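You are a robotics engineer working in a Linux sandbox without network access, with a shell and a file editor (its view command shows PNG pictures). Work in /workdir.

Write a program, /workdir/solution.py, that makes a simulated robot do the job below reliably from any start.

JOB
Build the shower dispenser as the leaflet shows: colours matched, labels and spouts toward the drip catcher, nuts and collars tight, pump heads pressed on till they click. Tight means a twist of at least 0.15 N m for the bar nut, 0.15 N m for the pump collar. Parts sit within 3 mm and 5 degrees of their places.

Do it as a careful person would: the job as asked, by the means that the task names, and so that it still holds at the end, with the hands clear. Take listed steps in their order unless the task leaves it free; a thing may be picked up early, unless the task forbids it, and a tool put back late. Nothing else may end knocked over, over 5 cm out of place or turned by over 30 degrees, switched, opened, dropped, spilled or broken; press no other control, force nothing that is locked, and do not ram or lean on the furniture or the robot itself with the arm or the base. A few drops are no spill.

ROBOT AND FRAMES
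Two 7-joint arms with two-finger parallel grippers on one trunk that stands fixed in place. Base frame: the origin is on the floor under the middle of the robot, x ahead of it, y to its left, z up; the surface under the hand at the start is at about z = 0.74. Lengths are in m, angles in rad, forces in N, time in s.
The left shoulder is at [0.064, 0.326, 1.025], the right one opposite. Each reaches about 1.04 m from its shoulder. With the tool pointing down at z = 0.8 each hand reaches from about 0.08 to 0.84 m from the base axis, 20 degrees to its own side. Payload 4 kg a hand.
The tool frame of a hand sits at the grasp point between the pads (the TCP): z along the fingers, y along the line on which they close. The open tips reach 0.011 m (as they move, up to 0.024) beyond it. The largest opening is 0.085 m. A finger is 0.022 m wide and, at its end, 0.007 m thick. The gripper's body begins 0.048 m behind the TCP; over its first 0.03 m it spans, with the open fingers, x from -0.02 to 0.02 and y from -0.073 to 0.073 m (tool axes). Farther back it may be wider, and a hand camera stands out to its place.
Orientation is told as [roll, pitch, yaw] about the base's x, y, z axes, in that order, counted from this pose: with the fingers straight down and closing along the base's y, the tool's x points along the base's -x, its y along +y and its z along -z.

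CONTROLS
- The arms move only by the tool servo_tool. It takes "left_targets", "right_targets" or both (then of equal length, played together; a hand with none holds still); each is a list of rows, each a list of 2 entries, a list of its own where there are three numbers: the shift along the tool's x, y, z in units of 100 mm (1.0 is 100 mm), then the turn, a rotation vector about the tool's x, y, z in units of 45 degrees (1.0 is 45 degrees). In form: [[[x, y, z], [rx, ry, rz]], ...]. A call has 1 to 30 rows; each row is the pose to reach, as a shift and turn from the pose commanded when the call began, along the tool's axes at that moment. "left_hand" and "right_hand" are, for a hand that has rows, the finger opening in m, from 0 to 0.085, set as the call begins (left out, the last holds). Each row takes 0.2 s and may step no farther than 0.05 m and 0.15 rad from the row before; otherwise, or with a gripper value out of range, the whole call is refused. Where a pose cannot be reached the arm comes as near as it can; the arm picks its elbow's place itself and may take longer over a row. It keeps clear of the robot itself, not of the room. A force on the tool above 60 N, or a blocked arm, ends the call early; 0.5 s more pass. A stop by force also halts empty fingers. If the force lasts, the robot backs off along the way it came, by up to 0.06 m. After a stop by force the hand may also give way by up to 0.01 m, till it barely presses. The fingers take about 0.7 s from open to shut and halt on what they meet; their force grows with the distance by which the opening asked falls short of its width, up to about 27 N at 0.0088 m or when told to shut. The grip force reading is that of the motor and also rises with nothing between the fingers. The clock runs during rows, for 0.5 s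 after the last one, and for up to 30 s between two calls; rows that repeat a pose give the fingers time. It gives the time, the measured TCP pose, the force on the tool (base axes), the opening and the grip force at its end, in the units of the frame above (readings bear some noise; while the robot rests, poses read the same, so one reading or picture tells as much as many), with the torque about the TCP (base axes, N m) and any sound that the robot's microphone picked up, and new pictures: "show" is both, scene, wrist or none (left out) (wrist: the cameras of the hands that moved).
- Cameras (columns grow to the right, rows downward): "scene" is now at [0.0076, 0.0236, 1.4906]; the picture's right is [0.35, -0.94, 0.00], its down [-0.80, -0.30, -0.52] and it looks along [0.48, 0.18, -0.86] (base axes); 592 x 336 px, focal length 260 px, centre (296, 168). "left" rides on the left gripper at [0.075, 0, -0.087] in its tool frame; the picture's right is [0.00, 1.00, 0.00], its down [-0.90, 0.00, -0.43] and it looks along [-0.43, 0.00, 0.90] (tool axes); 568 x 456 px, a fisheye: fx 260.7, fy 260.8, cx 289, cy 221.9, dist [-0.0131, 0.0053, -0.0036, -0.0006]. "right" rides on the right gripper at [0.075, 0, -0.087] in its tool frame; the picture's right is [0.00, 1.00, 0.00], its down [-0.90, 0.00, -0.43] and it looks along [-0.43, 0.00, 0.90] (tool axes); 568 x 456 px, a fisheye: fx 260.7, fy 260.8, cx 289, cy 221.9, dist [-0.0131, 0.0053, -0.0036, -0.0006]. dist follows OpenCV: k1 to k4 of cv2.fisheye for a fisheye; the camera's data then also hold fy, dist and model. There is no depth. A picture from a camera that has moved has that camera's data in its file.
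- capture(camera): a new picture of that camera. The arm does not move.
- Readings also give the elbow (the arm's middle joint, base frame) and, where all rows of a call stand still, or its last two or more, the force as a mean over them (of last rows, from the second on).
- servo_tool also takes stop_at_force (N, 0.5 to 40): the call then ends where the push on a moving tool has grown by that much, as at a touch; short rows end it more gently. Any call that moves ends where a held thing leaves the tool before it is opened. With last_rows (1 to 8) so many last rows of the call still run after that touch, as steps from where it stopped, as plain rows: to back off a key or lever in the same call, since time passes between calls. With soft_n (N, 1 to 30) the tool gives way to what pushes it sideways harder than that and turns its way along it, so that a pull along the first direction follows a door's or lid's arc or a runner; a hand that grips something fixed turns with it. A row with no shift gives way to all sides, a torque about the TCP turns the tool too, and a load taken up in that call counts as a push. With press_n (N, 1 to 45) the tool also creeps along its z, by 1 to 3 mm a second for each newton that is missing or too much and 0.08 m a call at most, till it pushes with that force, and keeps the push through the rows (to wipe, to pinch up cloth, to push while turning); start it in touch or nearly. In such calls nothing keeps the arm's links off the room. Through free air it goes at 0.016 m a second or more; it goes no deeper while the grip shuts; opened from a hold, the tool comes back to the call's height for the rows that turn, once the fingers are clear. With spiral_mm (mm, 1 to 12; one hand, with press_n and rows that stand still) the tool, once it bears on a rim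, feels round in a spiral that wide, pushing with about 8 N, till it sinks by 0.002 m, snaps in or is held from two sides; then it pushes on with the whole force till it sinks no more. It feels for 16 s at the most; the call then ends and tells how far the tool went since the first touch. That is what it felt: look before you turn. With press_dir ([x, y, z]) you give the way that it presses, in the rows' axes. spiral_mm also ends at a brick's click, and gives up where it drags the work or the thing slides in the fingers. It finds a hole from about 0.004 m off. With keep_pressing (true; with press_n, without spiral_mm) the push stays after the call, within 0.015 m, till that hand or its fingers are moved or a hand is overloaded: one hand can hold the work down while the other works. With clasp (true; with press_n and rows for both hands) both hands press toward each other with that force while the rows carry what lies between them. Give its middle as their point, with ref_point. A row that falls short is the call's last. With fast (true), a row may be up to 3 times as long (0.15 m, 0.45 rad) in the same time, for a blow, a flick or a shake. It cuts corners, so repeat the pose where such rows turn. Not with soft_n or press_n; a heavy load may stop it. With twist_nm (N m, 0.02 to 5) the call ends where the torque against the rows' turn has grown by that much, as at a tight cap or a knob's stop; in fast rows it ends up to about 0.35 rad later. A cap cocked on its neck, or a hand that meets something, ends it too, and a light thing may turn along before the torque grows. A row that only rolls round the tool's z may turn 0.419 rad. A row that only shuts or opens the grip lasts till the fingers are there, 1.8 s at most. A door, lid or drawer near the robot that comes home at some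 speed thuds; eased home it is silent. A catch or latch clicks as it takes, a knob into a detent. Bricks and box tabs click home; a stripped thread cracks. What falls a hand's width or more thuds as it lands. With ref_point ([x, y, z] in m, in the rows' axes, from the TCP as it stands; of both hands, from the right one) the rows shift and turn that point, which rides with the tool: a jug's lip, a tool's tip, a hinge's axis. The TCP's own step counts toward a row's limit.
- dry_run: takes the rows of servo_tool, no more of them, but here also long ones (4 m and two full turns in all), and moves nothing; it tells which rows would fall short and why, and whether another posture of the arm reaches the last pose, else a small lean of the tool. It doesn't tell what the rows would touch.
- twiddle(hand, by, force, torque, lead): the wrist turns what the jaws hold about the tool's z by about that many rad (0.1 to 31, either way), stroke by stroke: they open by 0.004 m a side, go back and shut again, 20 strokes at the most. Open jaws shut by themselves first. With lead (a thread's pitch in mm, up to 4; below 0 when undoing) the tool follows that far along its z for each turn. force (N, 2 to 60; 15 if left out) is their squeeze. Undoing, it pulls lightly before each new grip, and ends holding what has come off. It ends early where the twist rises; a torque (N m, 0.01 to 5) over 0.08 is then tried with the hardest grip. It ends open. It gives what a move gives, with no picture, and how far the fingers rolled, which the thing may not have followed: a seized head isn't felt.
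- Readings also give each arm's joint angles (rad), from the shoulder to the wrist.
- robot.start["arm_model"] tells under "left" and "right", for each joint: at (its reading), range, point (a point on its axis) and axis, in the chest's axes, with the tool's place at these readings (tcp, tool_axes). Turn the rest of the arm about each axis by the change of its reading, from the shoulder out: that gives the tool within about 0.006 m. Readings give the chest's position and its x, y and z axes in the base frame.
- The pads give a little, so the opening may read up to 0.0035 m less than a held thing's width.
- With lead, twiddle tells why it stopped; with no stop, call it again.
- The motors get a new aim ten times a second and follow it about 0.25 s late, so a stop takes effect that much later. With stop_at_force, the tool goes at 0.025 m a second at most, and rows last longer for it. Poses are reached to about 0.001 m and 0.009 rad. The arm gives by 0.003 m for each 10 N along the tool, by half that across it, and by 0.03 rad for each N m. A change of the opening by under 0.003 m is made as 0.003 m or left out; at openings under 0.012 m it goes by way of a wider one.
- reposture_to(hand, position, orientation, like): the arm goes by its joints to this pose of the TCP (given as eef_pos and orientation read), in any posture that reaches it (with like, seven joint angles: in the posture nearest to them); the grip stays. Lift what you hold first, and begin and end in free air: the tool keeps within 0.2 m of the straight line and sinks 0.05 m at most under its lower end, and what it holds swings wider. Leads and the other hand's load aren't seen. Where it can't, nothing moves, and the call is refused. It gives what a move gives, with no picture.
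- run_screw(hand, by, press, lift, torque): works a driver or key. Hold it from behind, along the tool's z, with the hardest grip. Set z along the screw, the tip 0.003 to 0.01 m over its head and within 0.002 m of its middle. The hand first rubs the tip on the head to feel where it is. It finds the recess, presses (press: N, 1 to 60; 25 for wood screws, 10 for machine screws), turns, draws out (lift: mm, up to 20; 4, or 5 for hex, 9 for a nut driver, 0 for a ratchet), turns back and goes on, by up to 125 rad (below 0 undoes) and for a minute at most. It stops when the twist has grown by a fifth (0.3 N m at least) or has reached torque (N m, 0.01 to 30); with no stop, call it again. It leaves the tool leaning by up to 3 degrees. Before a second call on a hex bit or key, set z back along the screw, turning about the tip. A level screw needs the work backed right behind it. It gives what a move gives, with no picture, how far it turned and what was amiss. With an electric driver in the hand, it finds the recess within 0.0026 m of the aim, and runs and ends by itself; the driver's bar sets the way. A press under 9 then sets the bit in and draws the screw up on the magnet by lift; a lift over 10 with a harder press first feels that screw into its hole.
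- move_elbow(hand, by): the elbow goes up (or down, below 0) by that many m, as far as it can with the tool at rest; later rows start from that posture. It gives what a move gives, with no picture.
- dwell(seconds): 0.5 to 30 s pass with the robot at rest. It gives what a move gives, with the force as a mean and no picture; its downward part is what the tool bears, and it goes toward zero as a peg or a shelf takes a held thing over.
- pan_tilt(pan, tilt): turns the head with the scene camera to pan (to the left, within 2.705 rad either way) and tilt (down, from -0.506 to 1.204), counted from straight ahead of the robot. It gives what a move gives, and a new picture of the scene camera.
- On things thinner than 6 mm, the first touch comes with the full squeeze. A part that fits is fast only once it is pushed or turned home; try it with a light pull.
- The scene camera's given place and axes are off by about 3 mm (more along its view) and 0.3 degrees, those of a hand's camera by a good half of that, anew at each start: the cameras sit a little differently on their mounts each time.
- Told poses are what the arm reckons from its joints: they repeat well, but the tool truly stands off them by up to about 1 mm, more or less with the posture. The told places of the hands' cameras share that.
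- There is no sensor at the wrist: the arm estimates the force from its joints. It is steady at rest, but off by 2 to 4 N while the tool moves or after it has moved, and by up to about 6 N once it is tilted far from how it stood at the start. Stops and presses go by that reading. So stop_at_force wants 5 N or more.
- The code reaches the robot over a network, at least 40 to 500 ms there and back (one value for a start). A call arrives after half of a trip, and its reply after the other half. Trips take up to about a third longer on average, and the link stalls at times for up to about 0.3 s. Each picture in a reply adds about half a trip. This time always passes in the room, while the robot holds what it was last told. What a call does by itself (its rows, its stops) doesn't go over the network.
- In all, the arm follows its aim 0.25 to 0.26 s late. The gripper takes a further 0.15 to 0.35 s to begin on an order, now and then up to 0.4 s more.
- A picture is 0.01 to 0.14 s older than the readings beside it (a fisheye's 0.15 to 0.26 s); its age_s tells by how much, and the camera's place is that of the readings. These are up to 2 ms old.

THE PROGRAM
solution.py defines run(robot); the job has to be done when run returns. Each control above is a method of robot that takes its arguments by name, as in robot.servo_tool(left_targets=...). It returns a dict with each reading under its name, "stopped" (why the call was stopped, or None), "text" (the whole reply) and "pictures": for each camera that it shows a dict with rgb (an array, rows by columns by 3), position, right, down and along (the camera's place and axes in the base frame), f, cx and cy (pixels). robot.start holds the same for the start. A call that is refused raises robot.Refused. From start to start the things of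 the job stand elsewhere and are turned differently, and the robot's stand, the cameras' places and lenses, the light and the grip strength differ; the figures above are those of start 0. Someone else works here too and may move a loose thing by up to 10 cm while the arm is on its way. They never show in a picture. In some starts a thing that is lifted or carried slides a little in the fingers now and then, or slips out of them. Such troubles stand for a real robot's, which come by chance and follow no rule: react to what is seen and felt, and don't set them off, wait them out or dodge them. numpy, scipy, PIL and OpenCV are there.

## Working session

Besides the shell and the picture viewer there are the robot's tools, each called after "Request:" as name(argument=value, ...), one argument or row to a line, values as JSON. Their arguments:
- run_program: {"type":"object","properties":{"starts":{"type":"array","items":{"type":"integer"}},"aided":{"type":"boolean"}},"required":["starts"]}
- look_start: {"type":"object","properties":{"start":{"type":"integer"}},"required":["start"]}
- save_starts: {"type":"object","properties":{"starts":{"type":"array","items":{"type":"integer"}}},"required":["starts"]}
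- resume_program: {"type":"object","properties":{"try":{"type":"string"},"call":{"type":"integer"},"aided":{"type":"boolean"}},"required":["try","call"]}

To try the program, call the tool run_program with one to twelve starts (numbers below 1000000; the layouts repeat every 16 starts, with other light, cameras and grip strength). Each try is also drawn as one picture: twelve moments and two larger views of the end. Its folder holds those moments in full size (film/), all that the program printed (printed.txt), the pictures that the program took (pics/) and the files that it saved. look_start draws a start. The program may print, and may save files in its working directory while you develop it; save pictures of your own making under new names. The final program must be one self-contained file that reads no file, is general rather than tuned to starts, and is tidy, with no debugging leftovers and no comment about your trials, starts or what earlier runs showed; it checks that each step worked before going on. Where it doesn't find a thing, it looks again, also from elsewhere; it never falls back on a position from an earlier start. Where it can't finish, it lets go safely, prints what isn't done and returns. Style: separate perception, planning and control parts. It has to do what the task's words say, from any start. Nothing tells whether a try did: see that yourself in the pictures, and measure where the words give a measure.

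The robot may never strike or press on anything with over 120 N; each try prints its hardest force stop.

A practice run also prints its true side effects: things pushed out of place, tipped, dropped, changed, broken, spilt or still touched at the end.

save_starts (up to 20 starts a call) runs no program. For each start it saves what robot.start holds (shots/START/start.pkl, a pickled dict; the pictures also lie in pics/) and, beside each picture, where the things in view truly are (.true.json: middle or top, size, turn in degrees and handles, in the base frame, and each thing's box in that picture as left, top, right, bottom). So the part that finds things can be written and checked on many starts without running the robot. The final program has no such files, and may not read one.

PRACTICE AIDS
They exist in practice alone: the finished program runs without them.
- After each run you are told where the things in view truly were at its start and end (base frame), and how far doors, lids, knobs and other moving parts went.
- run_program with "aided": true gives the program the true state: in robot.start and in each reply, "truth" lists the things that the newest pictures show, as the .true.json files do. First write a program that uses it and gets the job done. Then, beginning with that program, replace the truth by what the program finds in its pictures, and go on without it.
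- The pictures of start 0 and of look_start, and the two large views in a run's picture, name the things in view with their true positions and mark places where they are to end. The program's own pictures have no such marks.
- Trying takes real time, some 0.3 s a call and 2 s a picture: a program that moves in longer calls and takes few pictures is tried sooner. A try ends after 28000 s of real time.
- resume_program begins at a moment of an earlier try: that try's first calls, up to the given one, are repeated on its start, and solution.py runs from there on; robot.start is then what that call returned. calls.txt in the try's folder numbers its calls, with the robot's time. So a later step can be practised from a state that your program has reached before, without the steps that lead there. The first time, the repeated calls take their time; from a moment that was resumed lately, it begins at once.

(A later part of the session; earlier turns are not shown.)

```bash
cd /workdir; cat src/c_perception*
```

```text
# =============================================================================
# Perception: shapes are found by matching their edges in hand camera pictures
# =============================================================================

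SEEN, FOUND = 0.45, 0.55    # least scores: where a thing is expected, and elsewhere


def edge_field(image, valid):
    """Per pixel: the edge's doubled direction as a vector that is about 1 long
    on the ridge of any clear edge, and the edge's plain strength."""
    smooth = cv2.GaussianBlur(image, (0, 0), 0.7)
    gx, gy = cv2.Sobel(smooth, -1, 1, 0) / 8, cv2.Sobel(smooth, -1, 0, 1) / 8
    xx, yy, xy = (gx * gx).sum(2), (gy * gy).sum(2), (gx * gy).sum(2)
    grain = np.percentile((xx + yy)[valid], 30) if valid.any() else 1.0
    scale = valid / (cv2.dilate(xx + yy, np.ones((3, 3))) + 5 * grain + 1)
    return np.dstack([(xx - yy) * scale, 2 * xy * scale, np.sqrt(xx + yy)]).astype(np.float32)


def lookup(image, pixels, interpolation=cv2.INTER_LINEAR):
    pixels = np.atleast_3d(pixels).astype(np.float32)
    return cv2.remap(image, pixels[..., 0], pixels[..., 1], interpolation)


class View:
    """One fisheye picture, with the hand and what it holds masked out."""

    def __init__(self, picture, mount, hand_pose, opening, held=None):
        self.picture, self.hand_pose = picture, hand_pose
        self.rgb = picture["rgb"].astype(np.float32)
        self.remount(mount)
        rows, columns = np.indices(self.rgb.shape[:2])
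        lens = np.hypot(columns - picture["cx"], rows - picture["cy"]) < 1.03 * picture["f"]
        lens[:3], lens[-3:], lens[:, :3], lens[:, -3:] = False, False, False, False
        gripper = [b for b in hand_blocks(opening) if b.x == 0 and b.top > -0.09]
        self.beside_hand = self.without(lens, gripper, hand_pose)
        self.beside_load = (self.without(self.beside_hand, held[0].blocks, held[1])
                            if held else self.beside_hand)
        self.edges = edge_field(self.rgb, lens)

    def remount(self, mount):
        """Corrects the told camera pose by a shift and a turn in its own frame."""
        told = np.column_stack([self.picture[key] for key in ("right", "down", "along")])
        self.eye = self.picture["position"] + told @ mount[:3]
        self.axes = told @ turned(mount[3:])

    def project(self, points):
        picture = self.picture
        x, y, z = np.moveaxis((points - self.eye) @ self.axes, -1, 0)
        radius = np.hypot(x, y) + 1e-12
        angle = np.arctan2(radius, z)
        gain = angle * np.polyval([*picture["dist"][::-1], 1], angle ** 2) / radius
        return np.stack([picture["cx"] + picture["f"] * gain * x,
                         picture["cy"] + picture["fy"] * gain * y], -1)

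    def without(self, mask, blocks, pose):
        hidden = np.zeros(mask.shape, np.uint8)
        for block in blocks:
            outline = cv2.convexHull(self.project(carry(pose, block.corners())).astype(np.int32))
            cv2.fillConvexPoly(hidden, outline, 1)
        return mask & (cv2.dilate(hidden, np.ones((5, 5))) == 0)

    def sees(self, points, in_hand=False):
        mask = self.beside_hand if in_hand else self.beside_load
        pixels = self.project(points).reshape(-1, points.shape[-2], 2)
        return lookup(mask.astype(np.uint8), pixels, cv2.INTER_NEAREST).reshape(points.shape[:-1]) > 0

    def colours(self, points):
        """The colours of those of the points that are in sight."""
        return lookup(self.rgb, self.project(points)[None])[0][self.sees(points)]


class Fit(NamedTuple):
    pose: np.ndarray
    score: float    # about 1 where all edges in sight match, about 0 by chance
    seen: float     # the length of edge in sight, as a share of all in one view


class Trace:
    """The edges of a posed shape that one view should show, and how they move
    in the picture, across themselves, when the shape is nudged."""

    def __init__(self, view, shape, pose, in_hand=False):
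        self.view = view
        eye, edges = carry(inverse(pose), view.eye), shape.edges
        feet = edges - np.outer(edges[:, WALL], np.r_[UP, np.zeros(8)])
        walled = np.sum((eye - edges[:, POINT]) * edges[:, OUTWARD], axis=1) > 0
        walled &= edges[:, WALL] > 0
        self.locate(edges, pose)
        depth = np.abs(np.sum((view.project(carry(pose, feet[:, POINT])) - self.pixels)
                              * self.across, axis=1))
        weights = np.r_[np.where(walled & (depth > 0.6), 0.4, 1.0),
                        walled * (depth > 3) * (1.0 if in_hand else 0.3 * (edges[:, WALL] < 0.02))]
        edges = np.vstack([edges, feet])
        shown = (weights > 0) & view.sees(carry(pose, edges[:, POINT]), in_hand)
        shown[shown] = shape.shows(edges[shown, POINT], eye)
        self.edges, self.weights = edges[shown], (weights * edges[:, SHARE] / 0.002)[shown]
        self.seen = self.weights.sum() * 0.002 / shape.edges[:, SHARE].sum()
        self.locate(self.edges, pose)

    def locate(self, edges, pose):
        self.points = carry(pose, edges[:, POINT])
        self.pixels = self.view.project(self.points)
        along = self.view.project(self.points + 1e-4 * edges[:, ALONG] @ pose[:3, :3].T) - self.pixels
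        self.across = along[:, ::-1] * (1, -1) / np.linalg.norm(along, axis=1, keepdims=True)
        self.lever = self.points - pose[:3, 3]

    def rates(self):
        """Pixels across each edge per unit of twist."""
        moved = self.view.project(self.points + 1e-4 * np.eye(3)[:, None]) - self.pixels
        shift = np.sum(moved * self.across, axis=2).T / 1e-4
        return np.hstack([shift, np.cross(self.lever, shift)])

    def profiles(self, offsets):
        """The evidence of a parallel edge, and its strength, at offsets across."""
        pixels = self.pixels[:, None] + offsets[:, None] * self.across[:, None]
        found = lookup(self.view.edges, pixels, cv2.INTER_CUBIC)
        x, y = self.across[:, :1], self.across[:, 1:]
        return found[..., 0] * (x * x - y * y) + found[..., 1] * 2 * x * y, found[..., 2]

    def nearest_edges(self, span):
        """The offset of the picture's edge from each sample, and the trust in it."""
        offsets = np.arange(-span - 1, span + 1.01, 0.5)
        evidence, strength = self.profiles(offsets)
        left, middle, right = strength[:, :-2], strength[:, 1:-1], strength[:, 2:]
        merit = (middle >= left) * (middle > right) * np.maximum(evidence[:, 1:-1], 0)
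        best = np.argmax(merit * np.sqrt(np.abs(middle)) * np.exp(-(offsets[1:-1] / span) ** 2), axis=1)
        left, middle, right, merit = (a[np.arange(len(best)), best] for a in (left, middle, right, merit))
        between = np.clip((left - right) / (2 * (left - 2 * middle + right) - 1e-6), -1, 1)
        return offsets[1:-1][best] + 0.5 * between, merit


def traces_of(views, shape, pose, in_hand=False):
    traces = [Trace(view, shape, pose, in_hand) for view in views]
    return [trace for trace in traces if len(trace.edges) >= 6]


def fit(views, shape, pose, leeway, in_hand=False):
    """Refines a pose. The rows of leeway are the twists by which it may be off."""
    leeway, amounts = np.asarray(leeway), np.zeros(len(leeway))
    for stage, span in enumerate((None, 2.0, 1.5, 1.5)):
        now = nudged(pose, amounts @ leeway)
        if stage < 2:
            traces = traces_of(views, shape, now, in_hand)
        if not traces:
            return Fit(pose, 0.0, 0.0)
        for trace in traces:
            trace.locate(trace.edges, now)
        rates = np.vstack([trace.rates() for trace in traces]) @ leeway.T
        weights = np.concatenate([trace.weights for trace in traces])
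        if span is None:
            amounts = best_guess(traces, rates, weights)
            continue
        offsets, trust = np.hstack([trace.nearest_edges(span) for trace in traces])
        change = np.zeros_like(amounts)
        for scale in (1.0, 0.6, 0.4, 0.3, 0.3):
            pull = weights * trust / (1 + ((offsets - rates @ change) / scale) ** 2) / 0.5 ** 2
            change = np.linalg.solve(rates.T * pull @ rates + np.eye(len(change)),
                                     rates.T * pull @ offsets - amounts)
        amounts = amounts + change
    evidence = np.concatenate([trace.profiles(np.array([-0.5, 0, 0.5]))[0].max(axis=1)
                               for trace in traces])
    return Fit(nudged(pose, amounts @ leeway), np.average(evidence, weights=weights),
               max(trace.seen for trace in traces))


def best_guess(traces, rates, weights):
    """Tries poses all over the leeway and returns the one with most evidence."""
    span = int(min(np.abs(rates).sum(axis=1).max() + 1, 24))
    evidence = np.vstack([trace.profiles(np.arange(-span, span + 0.1, 0.5))[0] for trace in traces])
    evidence = cv2.GaussianBlur(evidence, (7, 1), 1.2)
    some = slice(None, None, 1 + len(weights) // 400)
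    rates, weights, evidence = rates[some], weights[some], evidence[some]
    best, random = np.zeros(rates.shape[1]), np.random.default_rng(0)
    for spread in (1.0, 0.3, 0.1):
        guesses = best + spread * random.uniform(-1, 1, (1000, len(best)))
        guesses[0] = best
        index = np.clip(np.rint(2 * (guesses @ rates.T + span)), 0, 4 * span).astype(int)
        support = evidence[np.arange(len(weights)), index] @ weights / weights.sum()
        best = guesses[np.argmax(support - 0.01 * (guesses ** 2).sum(axis=1))]
    return best


def sliding(shape, reach, turn=None):
    """The leeway of a thing that lies on a level surface."""
    leeway = np.diag([reach, reach, 0, 0, 0, reach / shape.radius if turn is None else turn])
    return leeway[[0, 1, 5] if shape.period else [0, 1]]


def lying(thing, pose, reach, rise=0.003):
    """The leeway of a thing whose height is in doubt too; a head may also rock."""
    rocking = [np.r_[0, 0, 0, 0.08 * pose[:3, 0]]] if thing.kind is HEADS else []
    return np.vstack([sliding(thing.shape, reach), [0, 0, rise, 0, 0, 0], *rocking])


def gripped(pose, hand_pose, slide, tilt, play):
    """The leeway of a part between the pads: it may slide and turn on them."""
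    x, y, z = hand_pose[:3, :3].T
    pads = carry(hand_pose, (0, 0, 0.015))
    shifts = [np.r_[shift, 0, 0, 0] for shift in (slide * x, 0.0005 * y, slide * z)]
    turns = [np.r_[np.cross(turn, pose[:3, 3] - pads), turn] for turn in (tilt * y, play * x, play * z)]
    return np.array(shifts + turns)


def grip_seen(view, kind, pose):
    """The pose of a held part that was at this pose unless it has slid."""
    shape, hand = kind.held or kind.shape, view.hand_pose
    toward = bearing(carry(inverse(pose), view.eye))
    facing = upright((0, 0, 0), toward - wrap(toward, shape.period) if shape.period else toward)
    pose = pose @ facing
    firm = fit([view], shape, pose, gripped(pose, hand, 0.0005, kind.play, kind.play), in_hand=True)
    steps = gripped(pose, hand, 0.006, 0.09, 0)[[0, 2, 3]]
    slid = []
    for counts in product((-1, 0, 1), repeat=3):
        start = nudged(pose, counts @ steps)
        found = fit([view], shape, start, gripped(start, hand, 0.0035, 0.05, kind.play), in_hand=True)
        moved = carry(inverse(pose) @ found.pose, [(0, 0, 0), (0, 0, shape.top)]) - [(0, 0, 0), (0, 0, shape.top)]
        slid.append((found.score * min(found.seen / max(firm.seen, 0.01) + 0.2, 1) - 5 * np.abs(moved).max(), found))
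    merit, found = max(slid, key=lambda option: option[0])
    best = found if merit > firm.score + 0.06 else firm
    return best._replace(pose=best.pose @ inverse(facing))


def calibrate(views, pose):
    """The camera's true mount and the stand's pose, from views all round its dots."""
    marks = []
    for view in views:
        own = fit([view], DOTS, pose, np.diag([0.008, 0.008, 0.005, 0, 0, 0.03])[[0, 1, 2, 5]])
        if own.score < 0.6:
            return None
        trace = Trace(view, DOTS, own.pose)
        offsets, trust = trace.nearest_edges(2.0)
        marks.append((trace, trace.pixels + offsets[:, None] * trace.across,
                      np.sqrt(trace.weights * trust)))

    def stand_pose(x):
        return nudged(pose, np.array([x[6], x[7], 0, 0, 0, x[8]]))

    def misfit(x):
        errors = [x[:6] / 0.003]
        for trace, pixels, trust in marks:
            trace.view.remount(x[:6])
            rims = trace.edges[:, POINT] + x[9] * trace.edges[:, OUTWARD]
            model = trace.view.project(carry(stand_pose(x), rims))
            errors.append(trust * np.sum((model - pixels) * trace.across, axis=1) / 0.3)
        return np.concatenate(errors)

    found = least_squares(misfit, np.zeros(10), loss="soft_l1", x_scale=0.001)
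    return (found.x[:6], stand_pose(found.x)) if np.median(np.abs(found.fun)) < 1.0 else None


class Plan:
    """Views laid onto level planes over a stretch of the table, for wide searches."""

    def __init__(self, views, low, high, cell=0.0015):
        self.views, self.low, self.cell = views, np.array(low[:2]), cell
        self.fields, self.searches = {}, {}
        self.xs, self.ys = (np.arange(low[k], high[k], cell) for k in (0, 1))

    def field(self, z):
        """The mean edge field at a height, and where any view sees it."""
        key = round(z / 0.002)
        if key not in self.fields:
            total = np.zeros((len(self.ys), len(self.xs), 3), np.float32)
            for view in self.views:
                height = view.eye[2] - z
                near = [np.flatnonzero(np.abs(axis - view.eye[k]) < height)
                        for k, axis in enumerate((self.xs, self.ys))]
                if min(map(len, near)) < 8:
                    continue
                x, y = np.meshgrid(self.xs[near[0]], self.ys[near[1]])
                points = np.dstack([x, y, np.full_like(x, z)])
                slant = np.hypot(x - view.eye[0], y - view.eye[1]) / height
                valid = view.sees(points) & (slant < 1)
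                weight = valid * np.exp(-4 * slant ** 2)
                found = edge_field(lookup(view.rgb, view.project(points), cv2.INTER_CUBIC), valid)
                found[..., 2] = 1
                total[np.ix_(near[1], near[0])] += found * weight[..., None]
            self.fields[key] = total[..., :2] / (total[..., 2:] + 0.01)
        return self.fields[key]

    def guesses(self, shape, rest):
        key = shape, rest.tobytes()
        if key not in self.searches:
            self.searches[key] = self.search(shape, rest, 8)
        return self.searches[key]

    def search(self, shape, rest, count):
        """The likeliest poses of a shape that rests as in the pose rest, slid and
        turned anywhere on the plan."""
        edges = shape.edges[shape.shows(shape.edges[:, POINT], carry(inverse(rest), UP * 10))]
        yaws = np.arange(0, shape.period or 1e-9, 3 * self.cell / shape.radius)
        heights = carry(rest, edges[:, POINT])[:, 2]
        levels = np.round(heights / 0.008)
        size = cv2.getOptimalDFTSize(len(self.ys)), cv2.getOptimalDFTSize(len(self.xs))
        layers = [(levels == level, spectrum(self.field(heights[levels == level].mean()), size))
                  for level in np.unique(levels)]
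        best, best_yaw = np.full(size, -1.0), np.zeros(size)
        for yaw in yaws:
            pose = upright((0, 0, 0), yaw) @ rest
            cells = np.rint(carry(pose, edges[:, POINT]) / self.cell).astype(int)
            along = edges[:, ALONG] @ pose[:3, :3].T
            votes = -np.exp(2j * np.arctan2(along[:, 1], along[:, 0])) * edges[:, SHARE]
            product = 0
            for chosen, transform in layers:
                stamp = np.zeros(size, np.complex64)
                np.add.at(stamp, (cells[chosen, 1] % size[0], cells[chosen, 0] % size[1]), votes[chosen])
                product = product + transform * np.conj(fft2(stamp))
            score = ifft2(product).real / edges[:, SHARE].sum()
            best_yaw[score > best] = yaw
            best = np.maximum(best, score)
        poses = []
        for _ in range(count):
            row, column = np.unravel_index(np.argmax(best), size)
            place = (*(self.low + self.cell * np.array([column, row])), 0)
            poses.append(upright(place, best_yaw[row, column]) @ rest)
            cv2.circle(best, (int(column), int(row)), int(0.01 / self.cell), -1.0, -1)
        return poses


def spectrum(edges, size):
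    smooth = cv2.GaussianBlur(edges, (0, 0), 0.7)
    return fft2(smooth[..., 0] + 1j * smooth[..., 1], size)


def closest_views(views, shape, pose, count=2):
    top = carry(pose, [(0, 0, shape.top)])
    return sorted((view for view in views if view.sees(top)[0]),
                  key=lambda view: spacing(view.eye, top[0]))[:count]


def colour_at(views, pose, radius, height):
    """The name of the colour on a level circle, or None if it is grey."""
    circle = carry(pose, arc([0, 0, height], radius, 0)[:, POINT])
    colours = np.vstack([view.colours(circle) for view in views] + [np.zeros((1, 3))])
    chroma = (colours - colours.min(axis=1, keepdims=True)) / (colours.max(axis=1, keepdims=True) + 20)
    vivid = np.median(chroma[chroma.max(axis=1) >= np.median(chroma.max(axis=1))], axis=0)
    return COLOURS[np.argmax(vivid)] if vivid.max() > 0.15 else None


def has_label(view, pose):
    """Whether the front of the flask is paler than its shoulder, as the label is."""
    def saturation(points):
        colours = view.colours(carry(pose, points))
        return np.median(np.ptp(colours, axis=1) / (colours.max(axis=1) + 5)) if len(colours) else np.nan

    patch = [(x, -0.025, z) for x in np.linspace(-0.014, 0.014, 8) for z in np.linspace(0.03, 0.06, 8)]
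    above_patch = [(x, -0.025, 0.082) for x in np.linspace(-0.014, 0.014, 8)]
    return saturation(patch) < 0.6 * saturation(above_patch)


def sighted(views, thing, pose, reach):
    """The thing's fit near a pose, if it is there and of the right colour."""
    views = closest_views(views, thing.shape, pose)
    found = fit(views, thing.shape, pose, lying(thing, pose, reach))
    if found.score < SEEN or found.seen < 0.2:
        return None
    if thing.colour and colour_at(views, found.pose, *thing.kind.paint) != thing.colour:
        return None
    return found


def settled(views, thing, pose):
    """The fit at the height at which the thing is laid out, or at which it would
    rest on the bare table, if the pose is about that high."""
    rest = min(thing.kind.rests,
               key=lambda rest: abs(rest[2, 3] - pose[2, 3]) + 0.02 * abs(tilt_of(rest) - tilt_of(pose)))
    for level in (rest[2, 3], max(rest[2, 3] + TABLE - TRAY, TABLE)):
        if -0.0028 < pose[2, 3] - level < 0.004:
            pose = frame(at_height(pose[:3, 3], level), pose[:3, :3])
            views = closest_views(views, thing.shape, pose)
            return fit(views, thing.shape, pose, lying(thing, pose, 0.001, rise=0)).pose
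    return pose


def overlap(shape, pose, other):
    """Whether the middle of a posed shape falls on another thing."""
    middle = carry(inverse(other.pose) @ pose, (0, 0, shape.top / 2))
    return any(block.margin(middle) < 0.008 or block._replace(holes=()).margin(middle) < 0
               for block in other.shape.blocks)


def discover(plan, thing, others):
    """The best fit of a thing anywhere on the plan where no other thing is."""
    guesses = [pose for rest in thing.kind.rests for pose in plan.guesses(thing.shape, rest)
               if not any(overlap(thing.shape, pose, other) for other in others)]
    fits = [sighted(plan.views, thing, pose, 0.003) for pose in guesses]
    return max((found for found in fits if found and found.score > FOUND),
               key=lambda found: found.score, default=None)
```

```bash
cd /workdir; cat src/d_planning* src/e_control*
```

```text
# =============================================================================
# Planning: where the hand can be, and how to hold a part for its seat
# =============================================================================

TABLE_AREA = (0.15, -0.45), (0.85, 0.90)
OVER_LOOSE_THINGS = TABLE + 0.150       # nothing that may have been moved stands as high
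TAKING, LEAVING = 0.012, 0.008          # how much wider than a part the fingers open


class Load(NamedTuple):
    """A thing in the hand."""
    thing: Thing
    in_tool: np.ndarray
    taken_from: np.ndarray


class Reach:
    """The poses that the arm takes easily, with its elbow up."""

    UPPER_ARM, FOREARM, WRIST = 0.421, 0.314, 0.310

    def __init__(self, shoulder):
        self.shoulder = shoulder

    def middle_yaw(self, position):
        return bearing(position - self.shoulder) + np.pi

    def hand(self, pose):
        return hand_of(pose, self.middle_yaw(pose[:3, 3]))

    def allows(self, hand):
        fingers = hand.pose[:3, 2]
        arm = hand.position - self.WRIST * fingers - self.shoulder
        length, out = np.linalg.norm(arm), np.hypot(*arm[:2])
        if not 0.27 < length < 0.712 or out < 0.12 or fingers[2] > -0.5:
            return False
        rise, gap = np.arctan2(arm[2], out), (self.UPPER_ARM ** 2 - self.FOREARM ** 2) / length
        upper_slope = rise + np.arccos((length + gap) / (2 * self.UPPER_ARM))
        fore_slope = rise - np.arccos((length - gap) / (2 * self.FOREARM))
        forearm = np.cos(fore_slope) * heading(bearing(arm)) + np.sin(fore_slope) * UP
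        return upper_slope < 1.62 and forearm @ fingers > np.cos(1.95)

    def strain(self, hand):
        """Small for an upright hand with the wrist joint in the middle of its range."""
        return (abs(hand.yaw - self.middle_yaw(hand.position)) / np.pi) ** 4 + abs(hand.pitch)


@lru_cache(maxsize=None)
def hand_skin(opening):
    points = np.vstack([block.skin() for block in hand_blocks(opening)])
    return points[points[:, 2] > -0.175]


@lru_cache(maxsize=None)
def shape_skin(shape):
    return np.vstack([block.skin() for block in shape.blocks])


def bulk(opening, load=None):
    """Points over the hand and its load, in the tool frame."""
    points = hand_skin(round(opening, 3))
    return np.vstack([points, carry(load.in_tool, shape_skin(load.thing.shape))]) if load else points


class Relief:
    """A height map of the known things, grown sideways by several margins."""

    CELL, MARGINS = 0.001, (0.002, 0.005, 0.009, 0.016)

    def __init__(self, things):
        self.low, high = np.array(TABLE_AREA)
        heights = np.full(np.rint((high - self.low) / self.CELL).astype(int)[::-1], TABLE, np.float32)
        outlines = [carry(thing.pose, block.corners()) for thing in things for block in thing.shape.blocks]
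        for corners in sorted(outlines, key=lambda corners: corners[:, 2].max()):
            cv2.fillConvexPoly(heights, cv2.convexHull(self.cells(corners)), corners[:, 2].max())
        sizes = [1 + 2 * round(margin / self.CELL) for margin in self.MARGINS]
        self.maps = np.dstack([cv2.dilate(heights, cv2.getStructuringElement(cv2.MORPH_ELLIPSE, (n, n)))
                               for n in sizes])

    def cells(self, points):
        return np.rint((points[:, :2] - self.low) / self.CELL).astype(np.int32)

    def headroom(self, points, hand):
        """Per point of the tool frame and per margin, the height over what is below."""
        points = carry(hand.pose, points)
        x, y = np.clip(self.cells(points), 0, np.array(self.maps.shape[1::-1]) - 1).T
        return points[:, 2:] - self.maps[y, x]

    def crowding(self, points, hand):
        """0 in the open, more near things, infinite where the hand would touch."""
        inside = (self.headroom(points, hand) < 0).sum(axis=0)
        return np.inf if inside[0] else np.sqrt(inside[1:]) @ (0.15, 0.05, 0.02)

    def clear_height(self, points, hand):
        """The lowest height of the TCP at which the hand is well clear here."""
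        return hand.position[2] - self.headroom(points, hand)[:, -1].min() + 0.012

    def cruise_height(self, points, start, goal):
        """The lowest height of the TCP for a safe straight move between two places."""
        ends = np.array([np.r_[hand.position[:2], 0, hand[1:]] for hand in (start, goal)])
        count = 2 + int(np.abs(ends[1] - ends[0]) @ (100, 100, 0, 12, 12, 12))
        hands = [Hand(row[:3], *row[3:]) for row in np.linspace(*ends, count)]
        return max(max(self.clear_height(points, hand),
                       OVER_LOOSE_THINGS - carry(hand.pose, points)[:, 2].min()) for hand in hands)


def grip(kind, yaw, pitch):
    """The tool's pose in a part's frame. A leaning finger is set with its low
    corner near the part's axis, so that the pads cover as much as they can."""
    axes = Hand(np.zeros(3), yaw, pitch).pose[:3, :3]
    off_middle = -0.006 * np.clip(pitch / 0.3, -1, 1)
    height = kind.tips + (0.011 - abs(off_middle)) * abs(np.sin(pitch))
    return frame(UP * height - axes @ (off_middle, 0, tip_reach(kind.span)), axes)


def between_pads(planned, reached):
    """A part's pose in the tool frame once the pads have centred and squared it."""
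    off = reached @ inverse(planned)
    return frame(off[:3, 3] * (1, 0, 1), turned(turn_of(off[:3, :3]) * (0, 1, 0))) @ planned


class Planner:
    """Chooses hand poses that are in reach and clear of the known things."""

    LEANS = (0.0, 0.15, 0.3, 0.45, 0.6, -0.15, -0.3, -0.45, -0.6)

    def __init__(self, reach, things):
        self.reach, self.relief = reach, Relief(things)

    def cost(self, hand, load, slack):
        """Of coming down to this pose for a part, or going up from it."""
        kind = load.thing.kind
        lowest = carry(hand.pose @ load.in_tool, load.thing.shape.hull)[:, 2].min()
        lifted = hand.raised(max(OVER_LOOSE_THINGS - lowest, kind.entry + 0.03))
        if abs(hand.roll) > 0.12 or not (self.reach.allows(hand) and self.reach.allows(lifted)):
            return np.inf
        return self.reach.strain(hand) + self.relief.crowding(bulk(kind.span + slack), hand)

    def seating(self, load, seat):
        """The cheapest way round to set a load on its seat: (cost, its pose there)."""
        kind = load.thing.kind
        poses = [seat @ upright((0, 0, 0), k * TURN / kind.seatings) for k in range(kind.seatings)]
        costs = [self.cost(self.reach.hand(pose @ inverse(load.in_tool)), load, LEAVING) for pose in poses]
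        return min(costs), poses[np.argmin(costs)]

    def grasp(self, thing, seat, shunned=()):
        """The cheapest way to take a thing to its seat: (cost, the tool's pose in the
        thing's frame). Hands like the shunned ones have failed before."""
        options = []
        for yaw, lean, station in product(thing.kind.grips, self.LEANS, thing.kind.stations):
            tool = frame((station, 0, 0)) @ grip(thing.kind, yaw, lean)
            hand, load = self.reach.hand(thing.pose @ tool), Load(thing, inverse(tool), thing.pose)
            likeness = sum(np.cos(hand.yaw - other.yaw) ** 2 for other in shunned)
            options.append((self.cost(hand, load, TAKING) + 2 * abs(lean) + 10 * abs(station) + likeness, load))
        best, least = None, np.inf
        for cost, load in sorted(options, key=lambda option: option[0]):
            if cost >= least - 0.1:
                break
            cost += self.seating(load, seat)[0]
            if cost < least:
                best, least = inverse(load.in_tool), cost
        return least, best

    def vantage(self, hand, point, points, floor=None):
        """A pose, turned like the hand, with the camera over a point or as nearly as
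        the arm allows, and as low as is safe; None if there is none."""
        over = at_height(point, 0) - at_height(carry(hand.pose, CAMERA), 0)
        for share in (1.0, 0.6, 0.3, 0.0):
            there = hand.at(hand.position + share * over)
            lowest = (self.relief.cruise_height(points, there, there) if floor is None
                      else max(self.relief.clear_height(points, there), floor))
            for rise in (0.0, 0.03, 0.06):
                if self.reach.allows(there.at_height(lowest + rise)):
                    return there.at_height(lowest + rise)
        return None

    def overlook(self, point, points, floor=None, yaw=None):
        """A vantage over a point, leaning if the point is too far for an upright hand."""
        middle = self.reach.middle_yaw(point)
        yaw = middle if yaw is None else middle + wrap(yaw - middle)
        hands = [self.vantage(Hand(point, yaw, lean), point, points, floor) for lean in self.LEANS]
        return min((hand for hand in hands if hand), default=None,
                   key=lambda hand: abs(hand.pitch) + 10 * spacing(carry(hand.pose, CAMERA), point))


def survey_hands(shift):
    """Poses from which the camera sees the whole table, in a loop."""
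    places = [(0.36, 0.72), (0.37, 0.50), (0.39, 0.28), (0.36, 0.06), (0.36, -0.16)]
    places += [(0.52, y) for y in (-0.08, 0.12, 0.32, 0.52, 0.72)]
    return [Hand(np.array([x + shift[0], y + shift[1], 1.02]), TURN / 4) for x, y in places]


def calibration_hands(reach, stand):
    """High and low poses for the open hand, with the camera all round the stand."""
    centre, along = stand[:3, 3], stand[:3, 0]
    middle = reach.middle_yaw(centre)
    across = middle + wrap(yaw_of(stand) + TURN / 4 - middle, np.pi)
    diagonals = middle + wrap(yaw_of(stand) - middle, TURN / 4) + (np.arange(4) - 1.5) * TURN / 4
    high = [Hand(centre + side * 0.08 * along + 0.06 * heading(across) + 0.17 * UP, across)
            for side in (-1, 1)]
    high += [Hand(centre + 0.21 * UP, yaw) for yaw in diagonals]
    return ([hand for hand in high if reach.allows(hand)],
            [Hand(centre + 0.07 * UP, yaw) for yaw in diagonals[::-1]])


# =============================================================================
# Control
# =============================================================================

class Setback(Exception):
    """Something didn't go as planned, and the step has to be tried afresh."""


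class Arm:
    """Moves one hand through absolute poses by way of the relative servo rows."""

    STEP, SWING = 0.04, 0.135                           # most per row
    SCATTER = np.diag([0.0005] * 3 + [0.004] * 3) ** 2  # of reached about commanded poses
    DRIFT = np.diag([0.00012] * 3 + [0.0003] * 3) ** 2

    def __init__(self, robot, side):
        self.robot, self.side = robot, side
        self.shoulder = np.add(robot.start["chest position"],
                               at_height(robot.start["arm_model"][side]["point"][0], 0))
        self.read(robot.start)
        self.resume()

    def read(self, reply, yaw_near=None):
        """Takes in a reply. The whole turns of the yaw follow from the wrist joint."""
        self.reply = reply
        self.joints = reply[f"{self.side}_joint angles"]
        self.width = reply[f"{self.side}_grip_width"]
        self.force = np.array(reply[f"{self.side}_ft_force"])
        position = np.array(reply[f"{self.side}_eef_pos"])
        roll, pitch, yaw = reply[f"{self.side}_orientation"]
        if yaw_near is None:
            yaw_near = bearing(position - self.shoulder) + np.pi - self.joints[6]
        self.hand = Hand(position, yaw_near + wrap(yaw - yaw_near), pitch, roll)

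    def resume(self):
        """After a call that steers by itself, rows count from where the hand is."""
        self.commanded, self.doubt = self.hand, self.SCATTER.copy()

    def move(self, goal=None, opening=None, step=STEP, hold=0, **options):
        """Goes straight to the goal. Returns why it was stopped, or None."""
        goal = self.commanded if goal is None else goal
        while True:
            start = np.r_[self.commanded.position, self.commanded[1:]]
            change = np.r_[goal.position, goal[1:]] - start
            count = int(np.ceil(max(np.linalg.norm(change[:3]) / step,
                                    np.abs(change[3:]).sum() / self.SWING, 1e-9)))
            last = count + hold <= 30
            shares = np.minimum(np.arange(1, (count + hold if last else 20) + 1) / count, 1)
            path = [Hand(p[:3], *p[3:]) for p in start + shares[:, None] * change]
            asked = {key: value for key, value in options.items() if last or key != "show"}
            if opening is not None:
                asked[f"{self.side}_hand"], opening = float(opening), None
            stopped = self.follow(path, asked)
            if stopped or last:
                return stopped

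    def follow(self, path, options):
        before, to_tool = self.commanded, inverse(self.commanded.pose)
        rows = [[list(step[:3, 3] / 0.1), list(turn_of(step[:3, :3]) / (np.pi / 4))]
                for step in (to_tool @ hand.pose for hand in path)]
        reply = self.robot.servo_tool(**{f"{self.side}_targets": rows}, **options)
        goal, stopped = path[-1], reply["stopped"]
        self.read(reply, None if stopped and self.side == "left" else goal.yaw)
        travel, miss = goal.position - before.position, self.hand.position - goal.position
        if stopped and "force on the tool changed" in stopped and travel.any():
            line = travel / np.linalg.norm(travel)
            self.commanded = goal.at(goal.position + line * (miss @ line))
        elif stopped or "press_n" in options:
            self.resume()
        elif np.linalg.norm(miss) > 0.012:
            self.resume()
            return "the arm fell short"
        else:
            self.commanded = goal
            if np.linalg.norm(travel) > 0.008 and "stop_at_force" not in options:
                self.reckon(travel)
        return stopped

    def reckon(self, travel):
        """A Kalman step on the commanded pose, which the robot doesn't tell."""
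        lever = np.eye(6)
        lever[:3, 3:] = np.cross(np.eye(3), travel).T
        doubt = lever @ self.doubt @ lever.T + self.DRIFT
        gain = doubt @ np.linalg.inv(doubt + self.SCATTER)
        told, seen = self.commanded.pose, self.hand.pose
        error = np.r_[seen[:3, 3] - told[:3, 3], turn_of(seen[:3, :3] @ told[:3, :3].T)]
        self.commanded = hand_of(nudged(told, gain @ error), self.commanded.yaw)
        self.doubt = doubt - gain @ doubt

    def lower(self, goal, force, step=0.004):
        """Feels its way down to a goal. Returns how far above it the hand ends.
        A stop that comes with headway is tried again, as the force reading drifts."""
        for _ in range(8):
            before = self.hand.position[2]
            stopped = self.move(goal, step=step, stop_at_force=force)
            if not stopped or before - self.hand.position[2] < 0.001 or self.width < 0.004:
                break
        return self.hand.position[2] - goal.position[2]

    def feel_round(self, force, width_mm):
        """Presses down and spirals till the load sinks."""
        down = self.commanded.pose[:3, :3].T @ -UP
        self.move(hold=1, press_n=force, spiral_mm=width_mm, press_dir=list(down))

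    def press_till_click(self, goal, depths):
        """Pushes by aiming ever deeper under a goal; the arm's give sets the force."""
        for depth in depths:
            self.move(goal.raised(-depth), step=0.001, hold=1)
            if self.reply.get("heard"):
                return True
        return False

    def twiddle(self, by, lead, torque):
        """Screws what is between the jaws. Returns the angle rolled, and whether
        the twist rose to the torque."""
        reply = self.robot.twiddle(hand=self.side, by=by, force=15, torque=torque, lead=lead * 1000)
        self.read(reply)
        self.resume()
        return reply.get("fingers rolled", 0.0), "rose to the torque" in (reply["stopped"] or "")

    def tangled(self):
        return self.joints[1] < 0 or max(abs(self.joints[0]), abs(self.joints[2])) > 1.7

    def unwind(self):
        """Brings the arm into the posture that Reach reckons with."""
        self.read(self.robot.reposture_to(
            hand=self.side, position=[0.45, 0.3, 1.1], orientation=[0, 0, 0],
            like=[-0.2, 0.3, -0.4, 1.4, 0.15, 1.45, 2.8]))
        self.resume()
```

```bash
cd /workdir; cat src/f_job*
```

```text
# =============================================================================
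# The job
# =============================================================================

TIGHTENING = 0.25       # N m
TOUCH = 6.0             # N, the lightest touch that the arm feels reliably


class Builder:
    """Keeps track of the things on the table and carries out the leaflet's steps."""

    def __init__(self, robot):
        self.robot = robot
        self.arm = Arm(robot, "left")
        self.reach = Reach(self.arm.shoulder)
        self.mount = np.zeros(6)
        self.stand, self.rack = Thing(STANDS), Thing(RACKS)
        self.loose = [Thing(BARS), Thing(CATCHERS),
                      *(Thing(kind, colour) for kind in (FLASKS, RINGS) for colour in COLOURS),
                      *(Thing(kind) for kind in [COLLARS] * 3 + [HEADS] * 3 + [NUTS] * 2)]
        self.load = None
        self.steps = leaflet(COLOURS)
        self.shunned = []

    # ---- what is known

    def known(self, but=None):
        return [thing for thing in (self.stand, self.rack, *self.loose)
                if thing.pose is not None and thing is not but]

    def planner(self, but=None):
        return Planner(self.reach, self.known(but))

    def bulk(self):
        return bulk(self.arm.width, self.load)

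    def seat(self, step):
        """The pose from which the step's part is screwed or pressed on, or where it ends."""
        return self.stand.pose @ frame(step.seat + UP * step.kind.drive)

    # ---- getting about

    def move(self, goal=None, **options):
        stopped = self.arm.move(goal, **options)
        self.check_load()
        if stopped:
            raise Setback(stopped)

    def check_load(self):
        if self.load and self.arm.width < self.load.thing.kind.span - 0.006:
            thing, pose = self.load.thing, self.arm.hand.pose @ self.load.in_tool
            self.load, thing.pose = None, upright(at_height(pose[:3, 3], TRAY))
            raise Setback(f"the {thing.kind.name} slipped out of the fingers")

    def lower(self, goal, **options):
        """Feels its way to a goal; returns how far above it the hand was held up."""
        left = self.arm.lower(goal, TOUCH, **options)
        self.check_load()
        return left

    def travel(self, goal, **options):
        """Goes up, over and down to a goal."""
        if goal is None:
            raise Setback("the place is out of reach")
        here = self.arm.commanded
        held = self.load.thing if self.load else None
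        points = np.vstack([self.bulk(), bulk(options.get("opening", self.arm.width))])
        cruise = self.planner(held).relief.cruise_height(points, here, goal)
        if here.position[2] < cruise - 0.003:
            self.move(here.at_height(cruise))
        if goal.position[2] >= cruise - 0.003:
            return self.move(goal, **options)
        self.move(goal.at_height(cruise), opening=options.pop("opening", None))
        if self.lower(goal) > 0.002:
            raise Setback("something is in the hand's way")
        if options:
            self.move(**options)

    def untangle(self):
        """Puts the arm right if it has swung over into another posture."""
        if self.arm.tangled():
            self.move(self.arm.commanded.at_height(max(self.arm.hand.position[2], 1.02)))
            self.arm.unwind()

    # ---- looking

    def look(self, hand, near=False, **options):
        """The view from a pose; a near one is reached in a straight line."""
        (self.move if near else self.travel)(hand, hold=2, show="wrist", **options)
        pose = self.arm.hand.pose
        held = self.load and (self.load.thing.shape, pose @ self.load.in_tool)
        return View(self.arm.reply["pictures"]["left"], self.mount, pose, self.arm.width, held)

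    def take_stock(self, views, low, high, things):
        """Confirms the things where they were, or else finds them in the area."""
        for thing in things:
            found = thing.pose is not None and sighted(views, thing, thing.pose, 0.005)
            thing.pose = settled(views, thing, found.pose) if found and found.score > FOUND else None
        plan = Plan(views, low, high)
        for thing in things:
            if thing.pose is None:
                found = discover(plan, thing, self.known())
                thing.pose = settled(views, thing, found.pose) if found else None

    def survey(self, things):
        """Looks over the whole table, and again from elsewhere for what is missed."""
        for shift in ((0, 0), (0, 0.10), (0.05, -0.06)):
            views = [self.look(hand) for hand in survey_hands(shift) if self.reach.allows(hand)]
            self.take_stock(views, *TABLE_AREA, things)
            things = [thing for thing in things if thing.pose is None]
            if not things:
                return
        raise Setback(f"the {things[0].kind.name} isn't to be seen")

    def find_again(self, thing):
        """Looks for a thing round its last place, then everywhere."""
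        if thing.pose is not None:
            centre, planner = thing.position, self.planner(self.load and self.load.thing)
            sideways = 0.07 * heading(self.reach.middle_yaw(centre) + TURN / 4)
            places = centre + sideways, centre - 0.05 * heading(self.reach.middle_yaw(centre)), centre - sideways
            hands = [planner.overlook(place, self.bulk(), floor=0.99) for place in places]
            span = 0.13 + thing.shape.radius
            self.take_stock([self.look(hand) for hand in hands if hand], centre - span, centre + span, [thing])
        if thing.pose is None:
            self.survey([thing])

    def calibrate(self):
        """Measures the camera's mount on the stand's dots, and reads their colours."""
        high, low = calibration_hands(self.reach, self.stand.pose)
        views = [self.look(hand) for hand in high]
        if self.follow_stand(views, 0.008):
            self.travel(low[0])
            views += [self.look(hand, near=True) for hand in low]
        found = calibrate(views, self.stand.pose) if len(views) > len(high) else None
        if not found:
            self.find_again(self.stand)
            raise Setback("the stand's dots aren't clear")
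        self.mount, self.stand.pose = found
        colours = [colour_at(views, self.stand.pose @ frame((x, 0, 0)), 0.010, 0.012) for x in POCKETS]
        if set(colours) != set(COLOURS):
            raise Setback("the colours of the stand's dots aren't clear")
        self.steps = leaflet(colours)

    def spot(self, thing):
        """A fresh view of a loose thing from above, wherever it now is."""
        for _ in range(3):
            if thing.pose is not None:
                aside = 0.04 * heading(self.reach.middle_yaw(thing.position) + TURN / 4)
                point = thing.position + aside * (thing.kind is CORES)
                opening = thing.kind.span + TAKING
                view = self.look(self.planner().overlook(point, bulk(opening)), opening=opening)
                found = sighted([view], thing, thing.pose, 0.006)
                if found:
                    thing.pose = frame(at_height(found.pose[:3, 3], thing.position[2]), found.pose[:3, :3])
                    return view
            self.find_again(thing)
        raise Setback(f"the {thing.kind.name} can't be made out")

    def find_label(self, flask):
        """Turns the flask's frame so that the label is its front."""
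        faces = [flask.pose @ upright((0, 0, 0), k * TURN / 4) for k in range(4)]
        for pose in sorted(faces, key=lambda pose: -pose[:3, 1] @ (flask.position - self.arm.shoulder)):
            hand = self.planner().overlook(carry(pose, (0, -0.11, 0)), self.bulk(), yaw=yaw_of(pose) + TURN / 4)
            if hand and has_label(self.look(hand), pose):
                flask.pose = pose
                return
        raise Setback("no label shows on the flask")

    def look_at_seat(self, step, hover):
        """Two views of a seat, the second from the pose that hover() gives; the
        stand's pose is brought up to date. Returns the views."""
        for _ in range(3):
            aside = 0.06 * hover().pose[:3, 1] * (step.kind is BARS)
            planner = self.planner(self.load and self.load.thing)
            views = [self.look(planner.vantage(hover(), self.seat(step)[:3, 3] + aside, self.bulk()))]
            if self.follow_stand(views):
                views.append(self.look(hover()))
                if self.follow_stand(views[1:]) and self.follow_stand(views, 0.001):
                    return views
            self.find_again(self.stand)
        raise Setback("the stand can't be made out")

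    def follow_stand(self, views, reach=0.006):
        found = fit(views, self.stand.shape, self.stand.pose, sliding(STAND, reach))
        if found.score > FOUND:
            self.stand.pose = found.pose
        return found.score > FOUND

    def true_seat(self, step, views):
        """The seat, centred on what guides the part there."""
        seat, edges = self.seat(step), self.stand.shape.edges
        if step.kind.guide is None:
            return seat
        near = np.hypot(edges[:, 0] - step.seat[0], edges[:, 1] - step.seat[1]) < 0.0175
        guide = self.stand.shape.showing(edges[near & (edges[:, 2] > step.kind.guide)])
        found = fit(views, guide, self.stand.pose, sliding(guide, 0.002)[:2])
        return found.pose @ inverse(self.stand.pose) @ seat if found.score > SEEN else seat

    def check_grip(self, view):
        """Measures how the load lies in the fingers."""
        shape, pose = self.load.thing.shape, view.hand_pose @ self.load.in_tool
        found = fit([view], shape, pose, gripped(pose, view.hand_pose, 0.0005, 0.02), in_hand=True)
        free = fit([view], shape, pose, gripped(pose, view.hand_pose, 0.008, 0.2), in_hand=True)
        if free.score > found.score + 0.1:
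            found = free
        if found.score > SEEN:
            self.load = self.load._replace(in_tool=inverse(view.hand_pose) @ found.pose)

    # ---- handling

    def choose(self, step):
        """Of the parts that would do for a step, the one that is easiest to take."""
        def cost(thing):
            if thing.pose is None:
                return np.inf
            return self.planner(thing).grasp(thing, self.seat(step), self.shunned)[0]

        options = [thing for thing in self.loose if thing.kind is step.kind and thing.colour == step.colour]
        return min(options, key=cost) if len(options) > 1 else options[0]

    def pick(self, thing, step):
        kind = thing.kind
        view = self.spot(thing)
        if kind is FLASKS:
            self.find_label(thing)
        _, tool = self.planner(thing).grasp(thing, self.seat(step), self.shunned)
        if tool is None:
            raise Setback(f"there is no room to grasp the {kind.name}")
        hand = self.reach.hand(thing.pose @ tool)
        views = [view, self.look(hand.raised(thing.shape.top - kind.tips + 0.012))]
        found = sighted(views[1:], thing, thing.pose, 0.003) and sighted(views, thing, thing.pose, 0.003)
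        if not found:
            raise Setback(f"the {kind.name} has moved")
        thing.pose = settled(views, thing, found.pose)
        hand = hand_of(thing.pose @ tool, hand.yaw)
        self.move(hand.at_height(self.arm.commanded.position[2]))
        self.shunned.append(hand)
        if self.lower(hand) > 0.002:
            raise Setback(f"the fingers were held up beside the {kind.name}")
        self.move(opening=0.0, hold=4)
        if abs(self.arm.width - kind.span) > 0.003:
            self.let_go(kind)
            raise Setback(f"the fingers missed the {kind.name}")
        self.shunned.pop()
        self.load = Load(thing, between_pads(inverse(tool), inverse(self.arm.hand.pose) @ thing.pose), thing.pose)

    def let_go(self, kind):
        self.load = None
        self.move(opening=kind.span + LEAVING, hold=4)

    def place(self, step):
        """Sets the load on its seat and lets go."""
        kind, thing = step.kind, self.load.thing
        cost, pose = self.planner(thing).seating(self.load, self.seat(step))
        if np.isinf(cost):
            raise Setback("the seat can't be reached with this grip")
        way_round = inverse(self.seat(step)) @ pose

        def hand_for(seat):
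            return self.reach.hand(seat @ way_round @ inverse(self.load.in_tool))

        def hover():
            hand = hand_for(self.seat(step))
            return hand.raised(max(kind.entry - kind.drive + 0.025, 0))

        views = self.look_at_seat(step, hover)
        self.check_grip(views[-1])
        goal = hand_for(self.true_seat(step, views))
        self.move(goal.raised(kind.entry - kind.drive + 0.003))
        if self.insert(goal) > 0.0015:
            raise Setback(f"the {kind.name} doesn't go onto its seat")
        if kind is HEADS:
            self.clicked = self.arm.press_till_click(goal.raised(-kind.drive), (0.0003, 0.0015))
        self.let_go(kind)
        self.loose.remove(thing)

    def insert(self, goal):
        """Lowers the load onto its seat, feeling round where it catches."""
        left = self.lower(goal.raised(-0.001), step=0.0025) - 0.001
        if left > 0.0015:
            self.arm.feel_round(8, 2.5)
            left = self.lower(self.arm.commanded.at_height(goal.position[2] - 0.001), step=0.0025) - 0.001
        return left

    def measure(self, step, raised=0.0):
        """Where the step's part is on the stand, if it is near its seat."""
        thing = Thing(step.kind)
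        here = self.arm.commanded
        seat = self.stand.pose @ frame(step.seat + UP * raised)
        self.stand.shape, before = self.stand.shape.with_parts([(thing.shape, step.seat + UP * raised)]), self.stand.shape
        planner = self.planner()
        views = [self.look(here.at_height(planner.relief.cruise_height(self.bulk(), here, here) + 0.01), near=True)]
        views.append(self.look(planner.vantage(here, seat[:3, 3], self.bulk())))
        self.follow_stand(views)
        self.stand.shape = before
        seat = self.stand.pose @ frame(step.seat + UP * raised)
        found = fit(views, thing.shape, seat, np.vstack([sliding(thing.shape, 0.003), [0, 0, 0.005, 0, 0, 0]]))
        return found.pose if found.score > SEEN else None

    def screw(self, step, pose):
        """Runs a nut or collar down its thread till it is tight."""
        kind = step.kind
        hand = Hand(carry(pose, grip(kind, 0, 0)[:3, 3]), self.reach.middle_yaw(pose[:3, 3]))
        self.travel(hand, opening=kind.span + TAKING)
        for _ in range(6):
            if self.arm.twiddle(31, kind.lead, TIGHTENING)[1]:
                return
        raise Setback(f"the {kind.name} doesn't get tight")

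    def install(self, step):
        if not self.load:
            self.untangle()
            self.pick(self.choose(step), step)
        self.place(step)
        if step.kind.lead:
            pose = self.measure(step, step.kind.drive)
            pose = self.seat(step) if pose is None else pose
            self.screw(step, frame(at_height(pose[:3, 3], self.seat(step)[2, 3])))
        self.measure(step)
        self.stand.shape = self.stand.shape.with_parts([(step.kind.shape, step.seat)])

    def get_ready(self):
        """Takes the right arm out of the way and finds everything."""
        right = Arm(self.robot, "right")
        right.move(right.hand.at_height(max(right.hand.position[2], 1.15)))
        right.move(right.hand.at((0.25, -0.58, 1.15)))
        self.untangle()
        self.survey([self.stand, self.rack, *self.loose])
        self.rack.shape = RACK
        self.loose += [Thing(CORES, pose=self.rack.pose @ frame(hole)) for hole in RACK_HOLES]

    def build(self):
        self.get_ready()
        persist(self.calibrate)
        while self.steps:
            persist(self.install, self.steps[0])
            self.steps.pop(0)
            self.shunned.clear()

    def withdraw(self):
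        self.arm.move(self.arm.commanded.at_height(1.02))


def persist(action, *arguments, tries=5):
    for left in reversed(range(tries)):
        try:
            return action(*arguments)
        except Setback as setback:
            if not left:
                raise
            print(f"Trying again: {setback}.")


def run(robot):
    builder = Builder(robot)
    try:
        builder.build()
    except (Setback, robot.Refused) as trouble:
        print(f"Stopped: {trouble}. Not done: {', '.join(map(str, builder.steps))}.")
    builder.withdraw()
```

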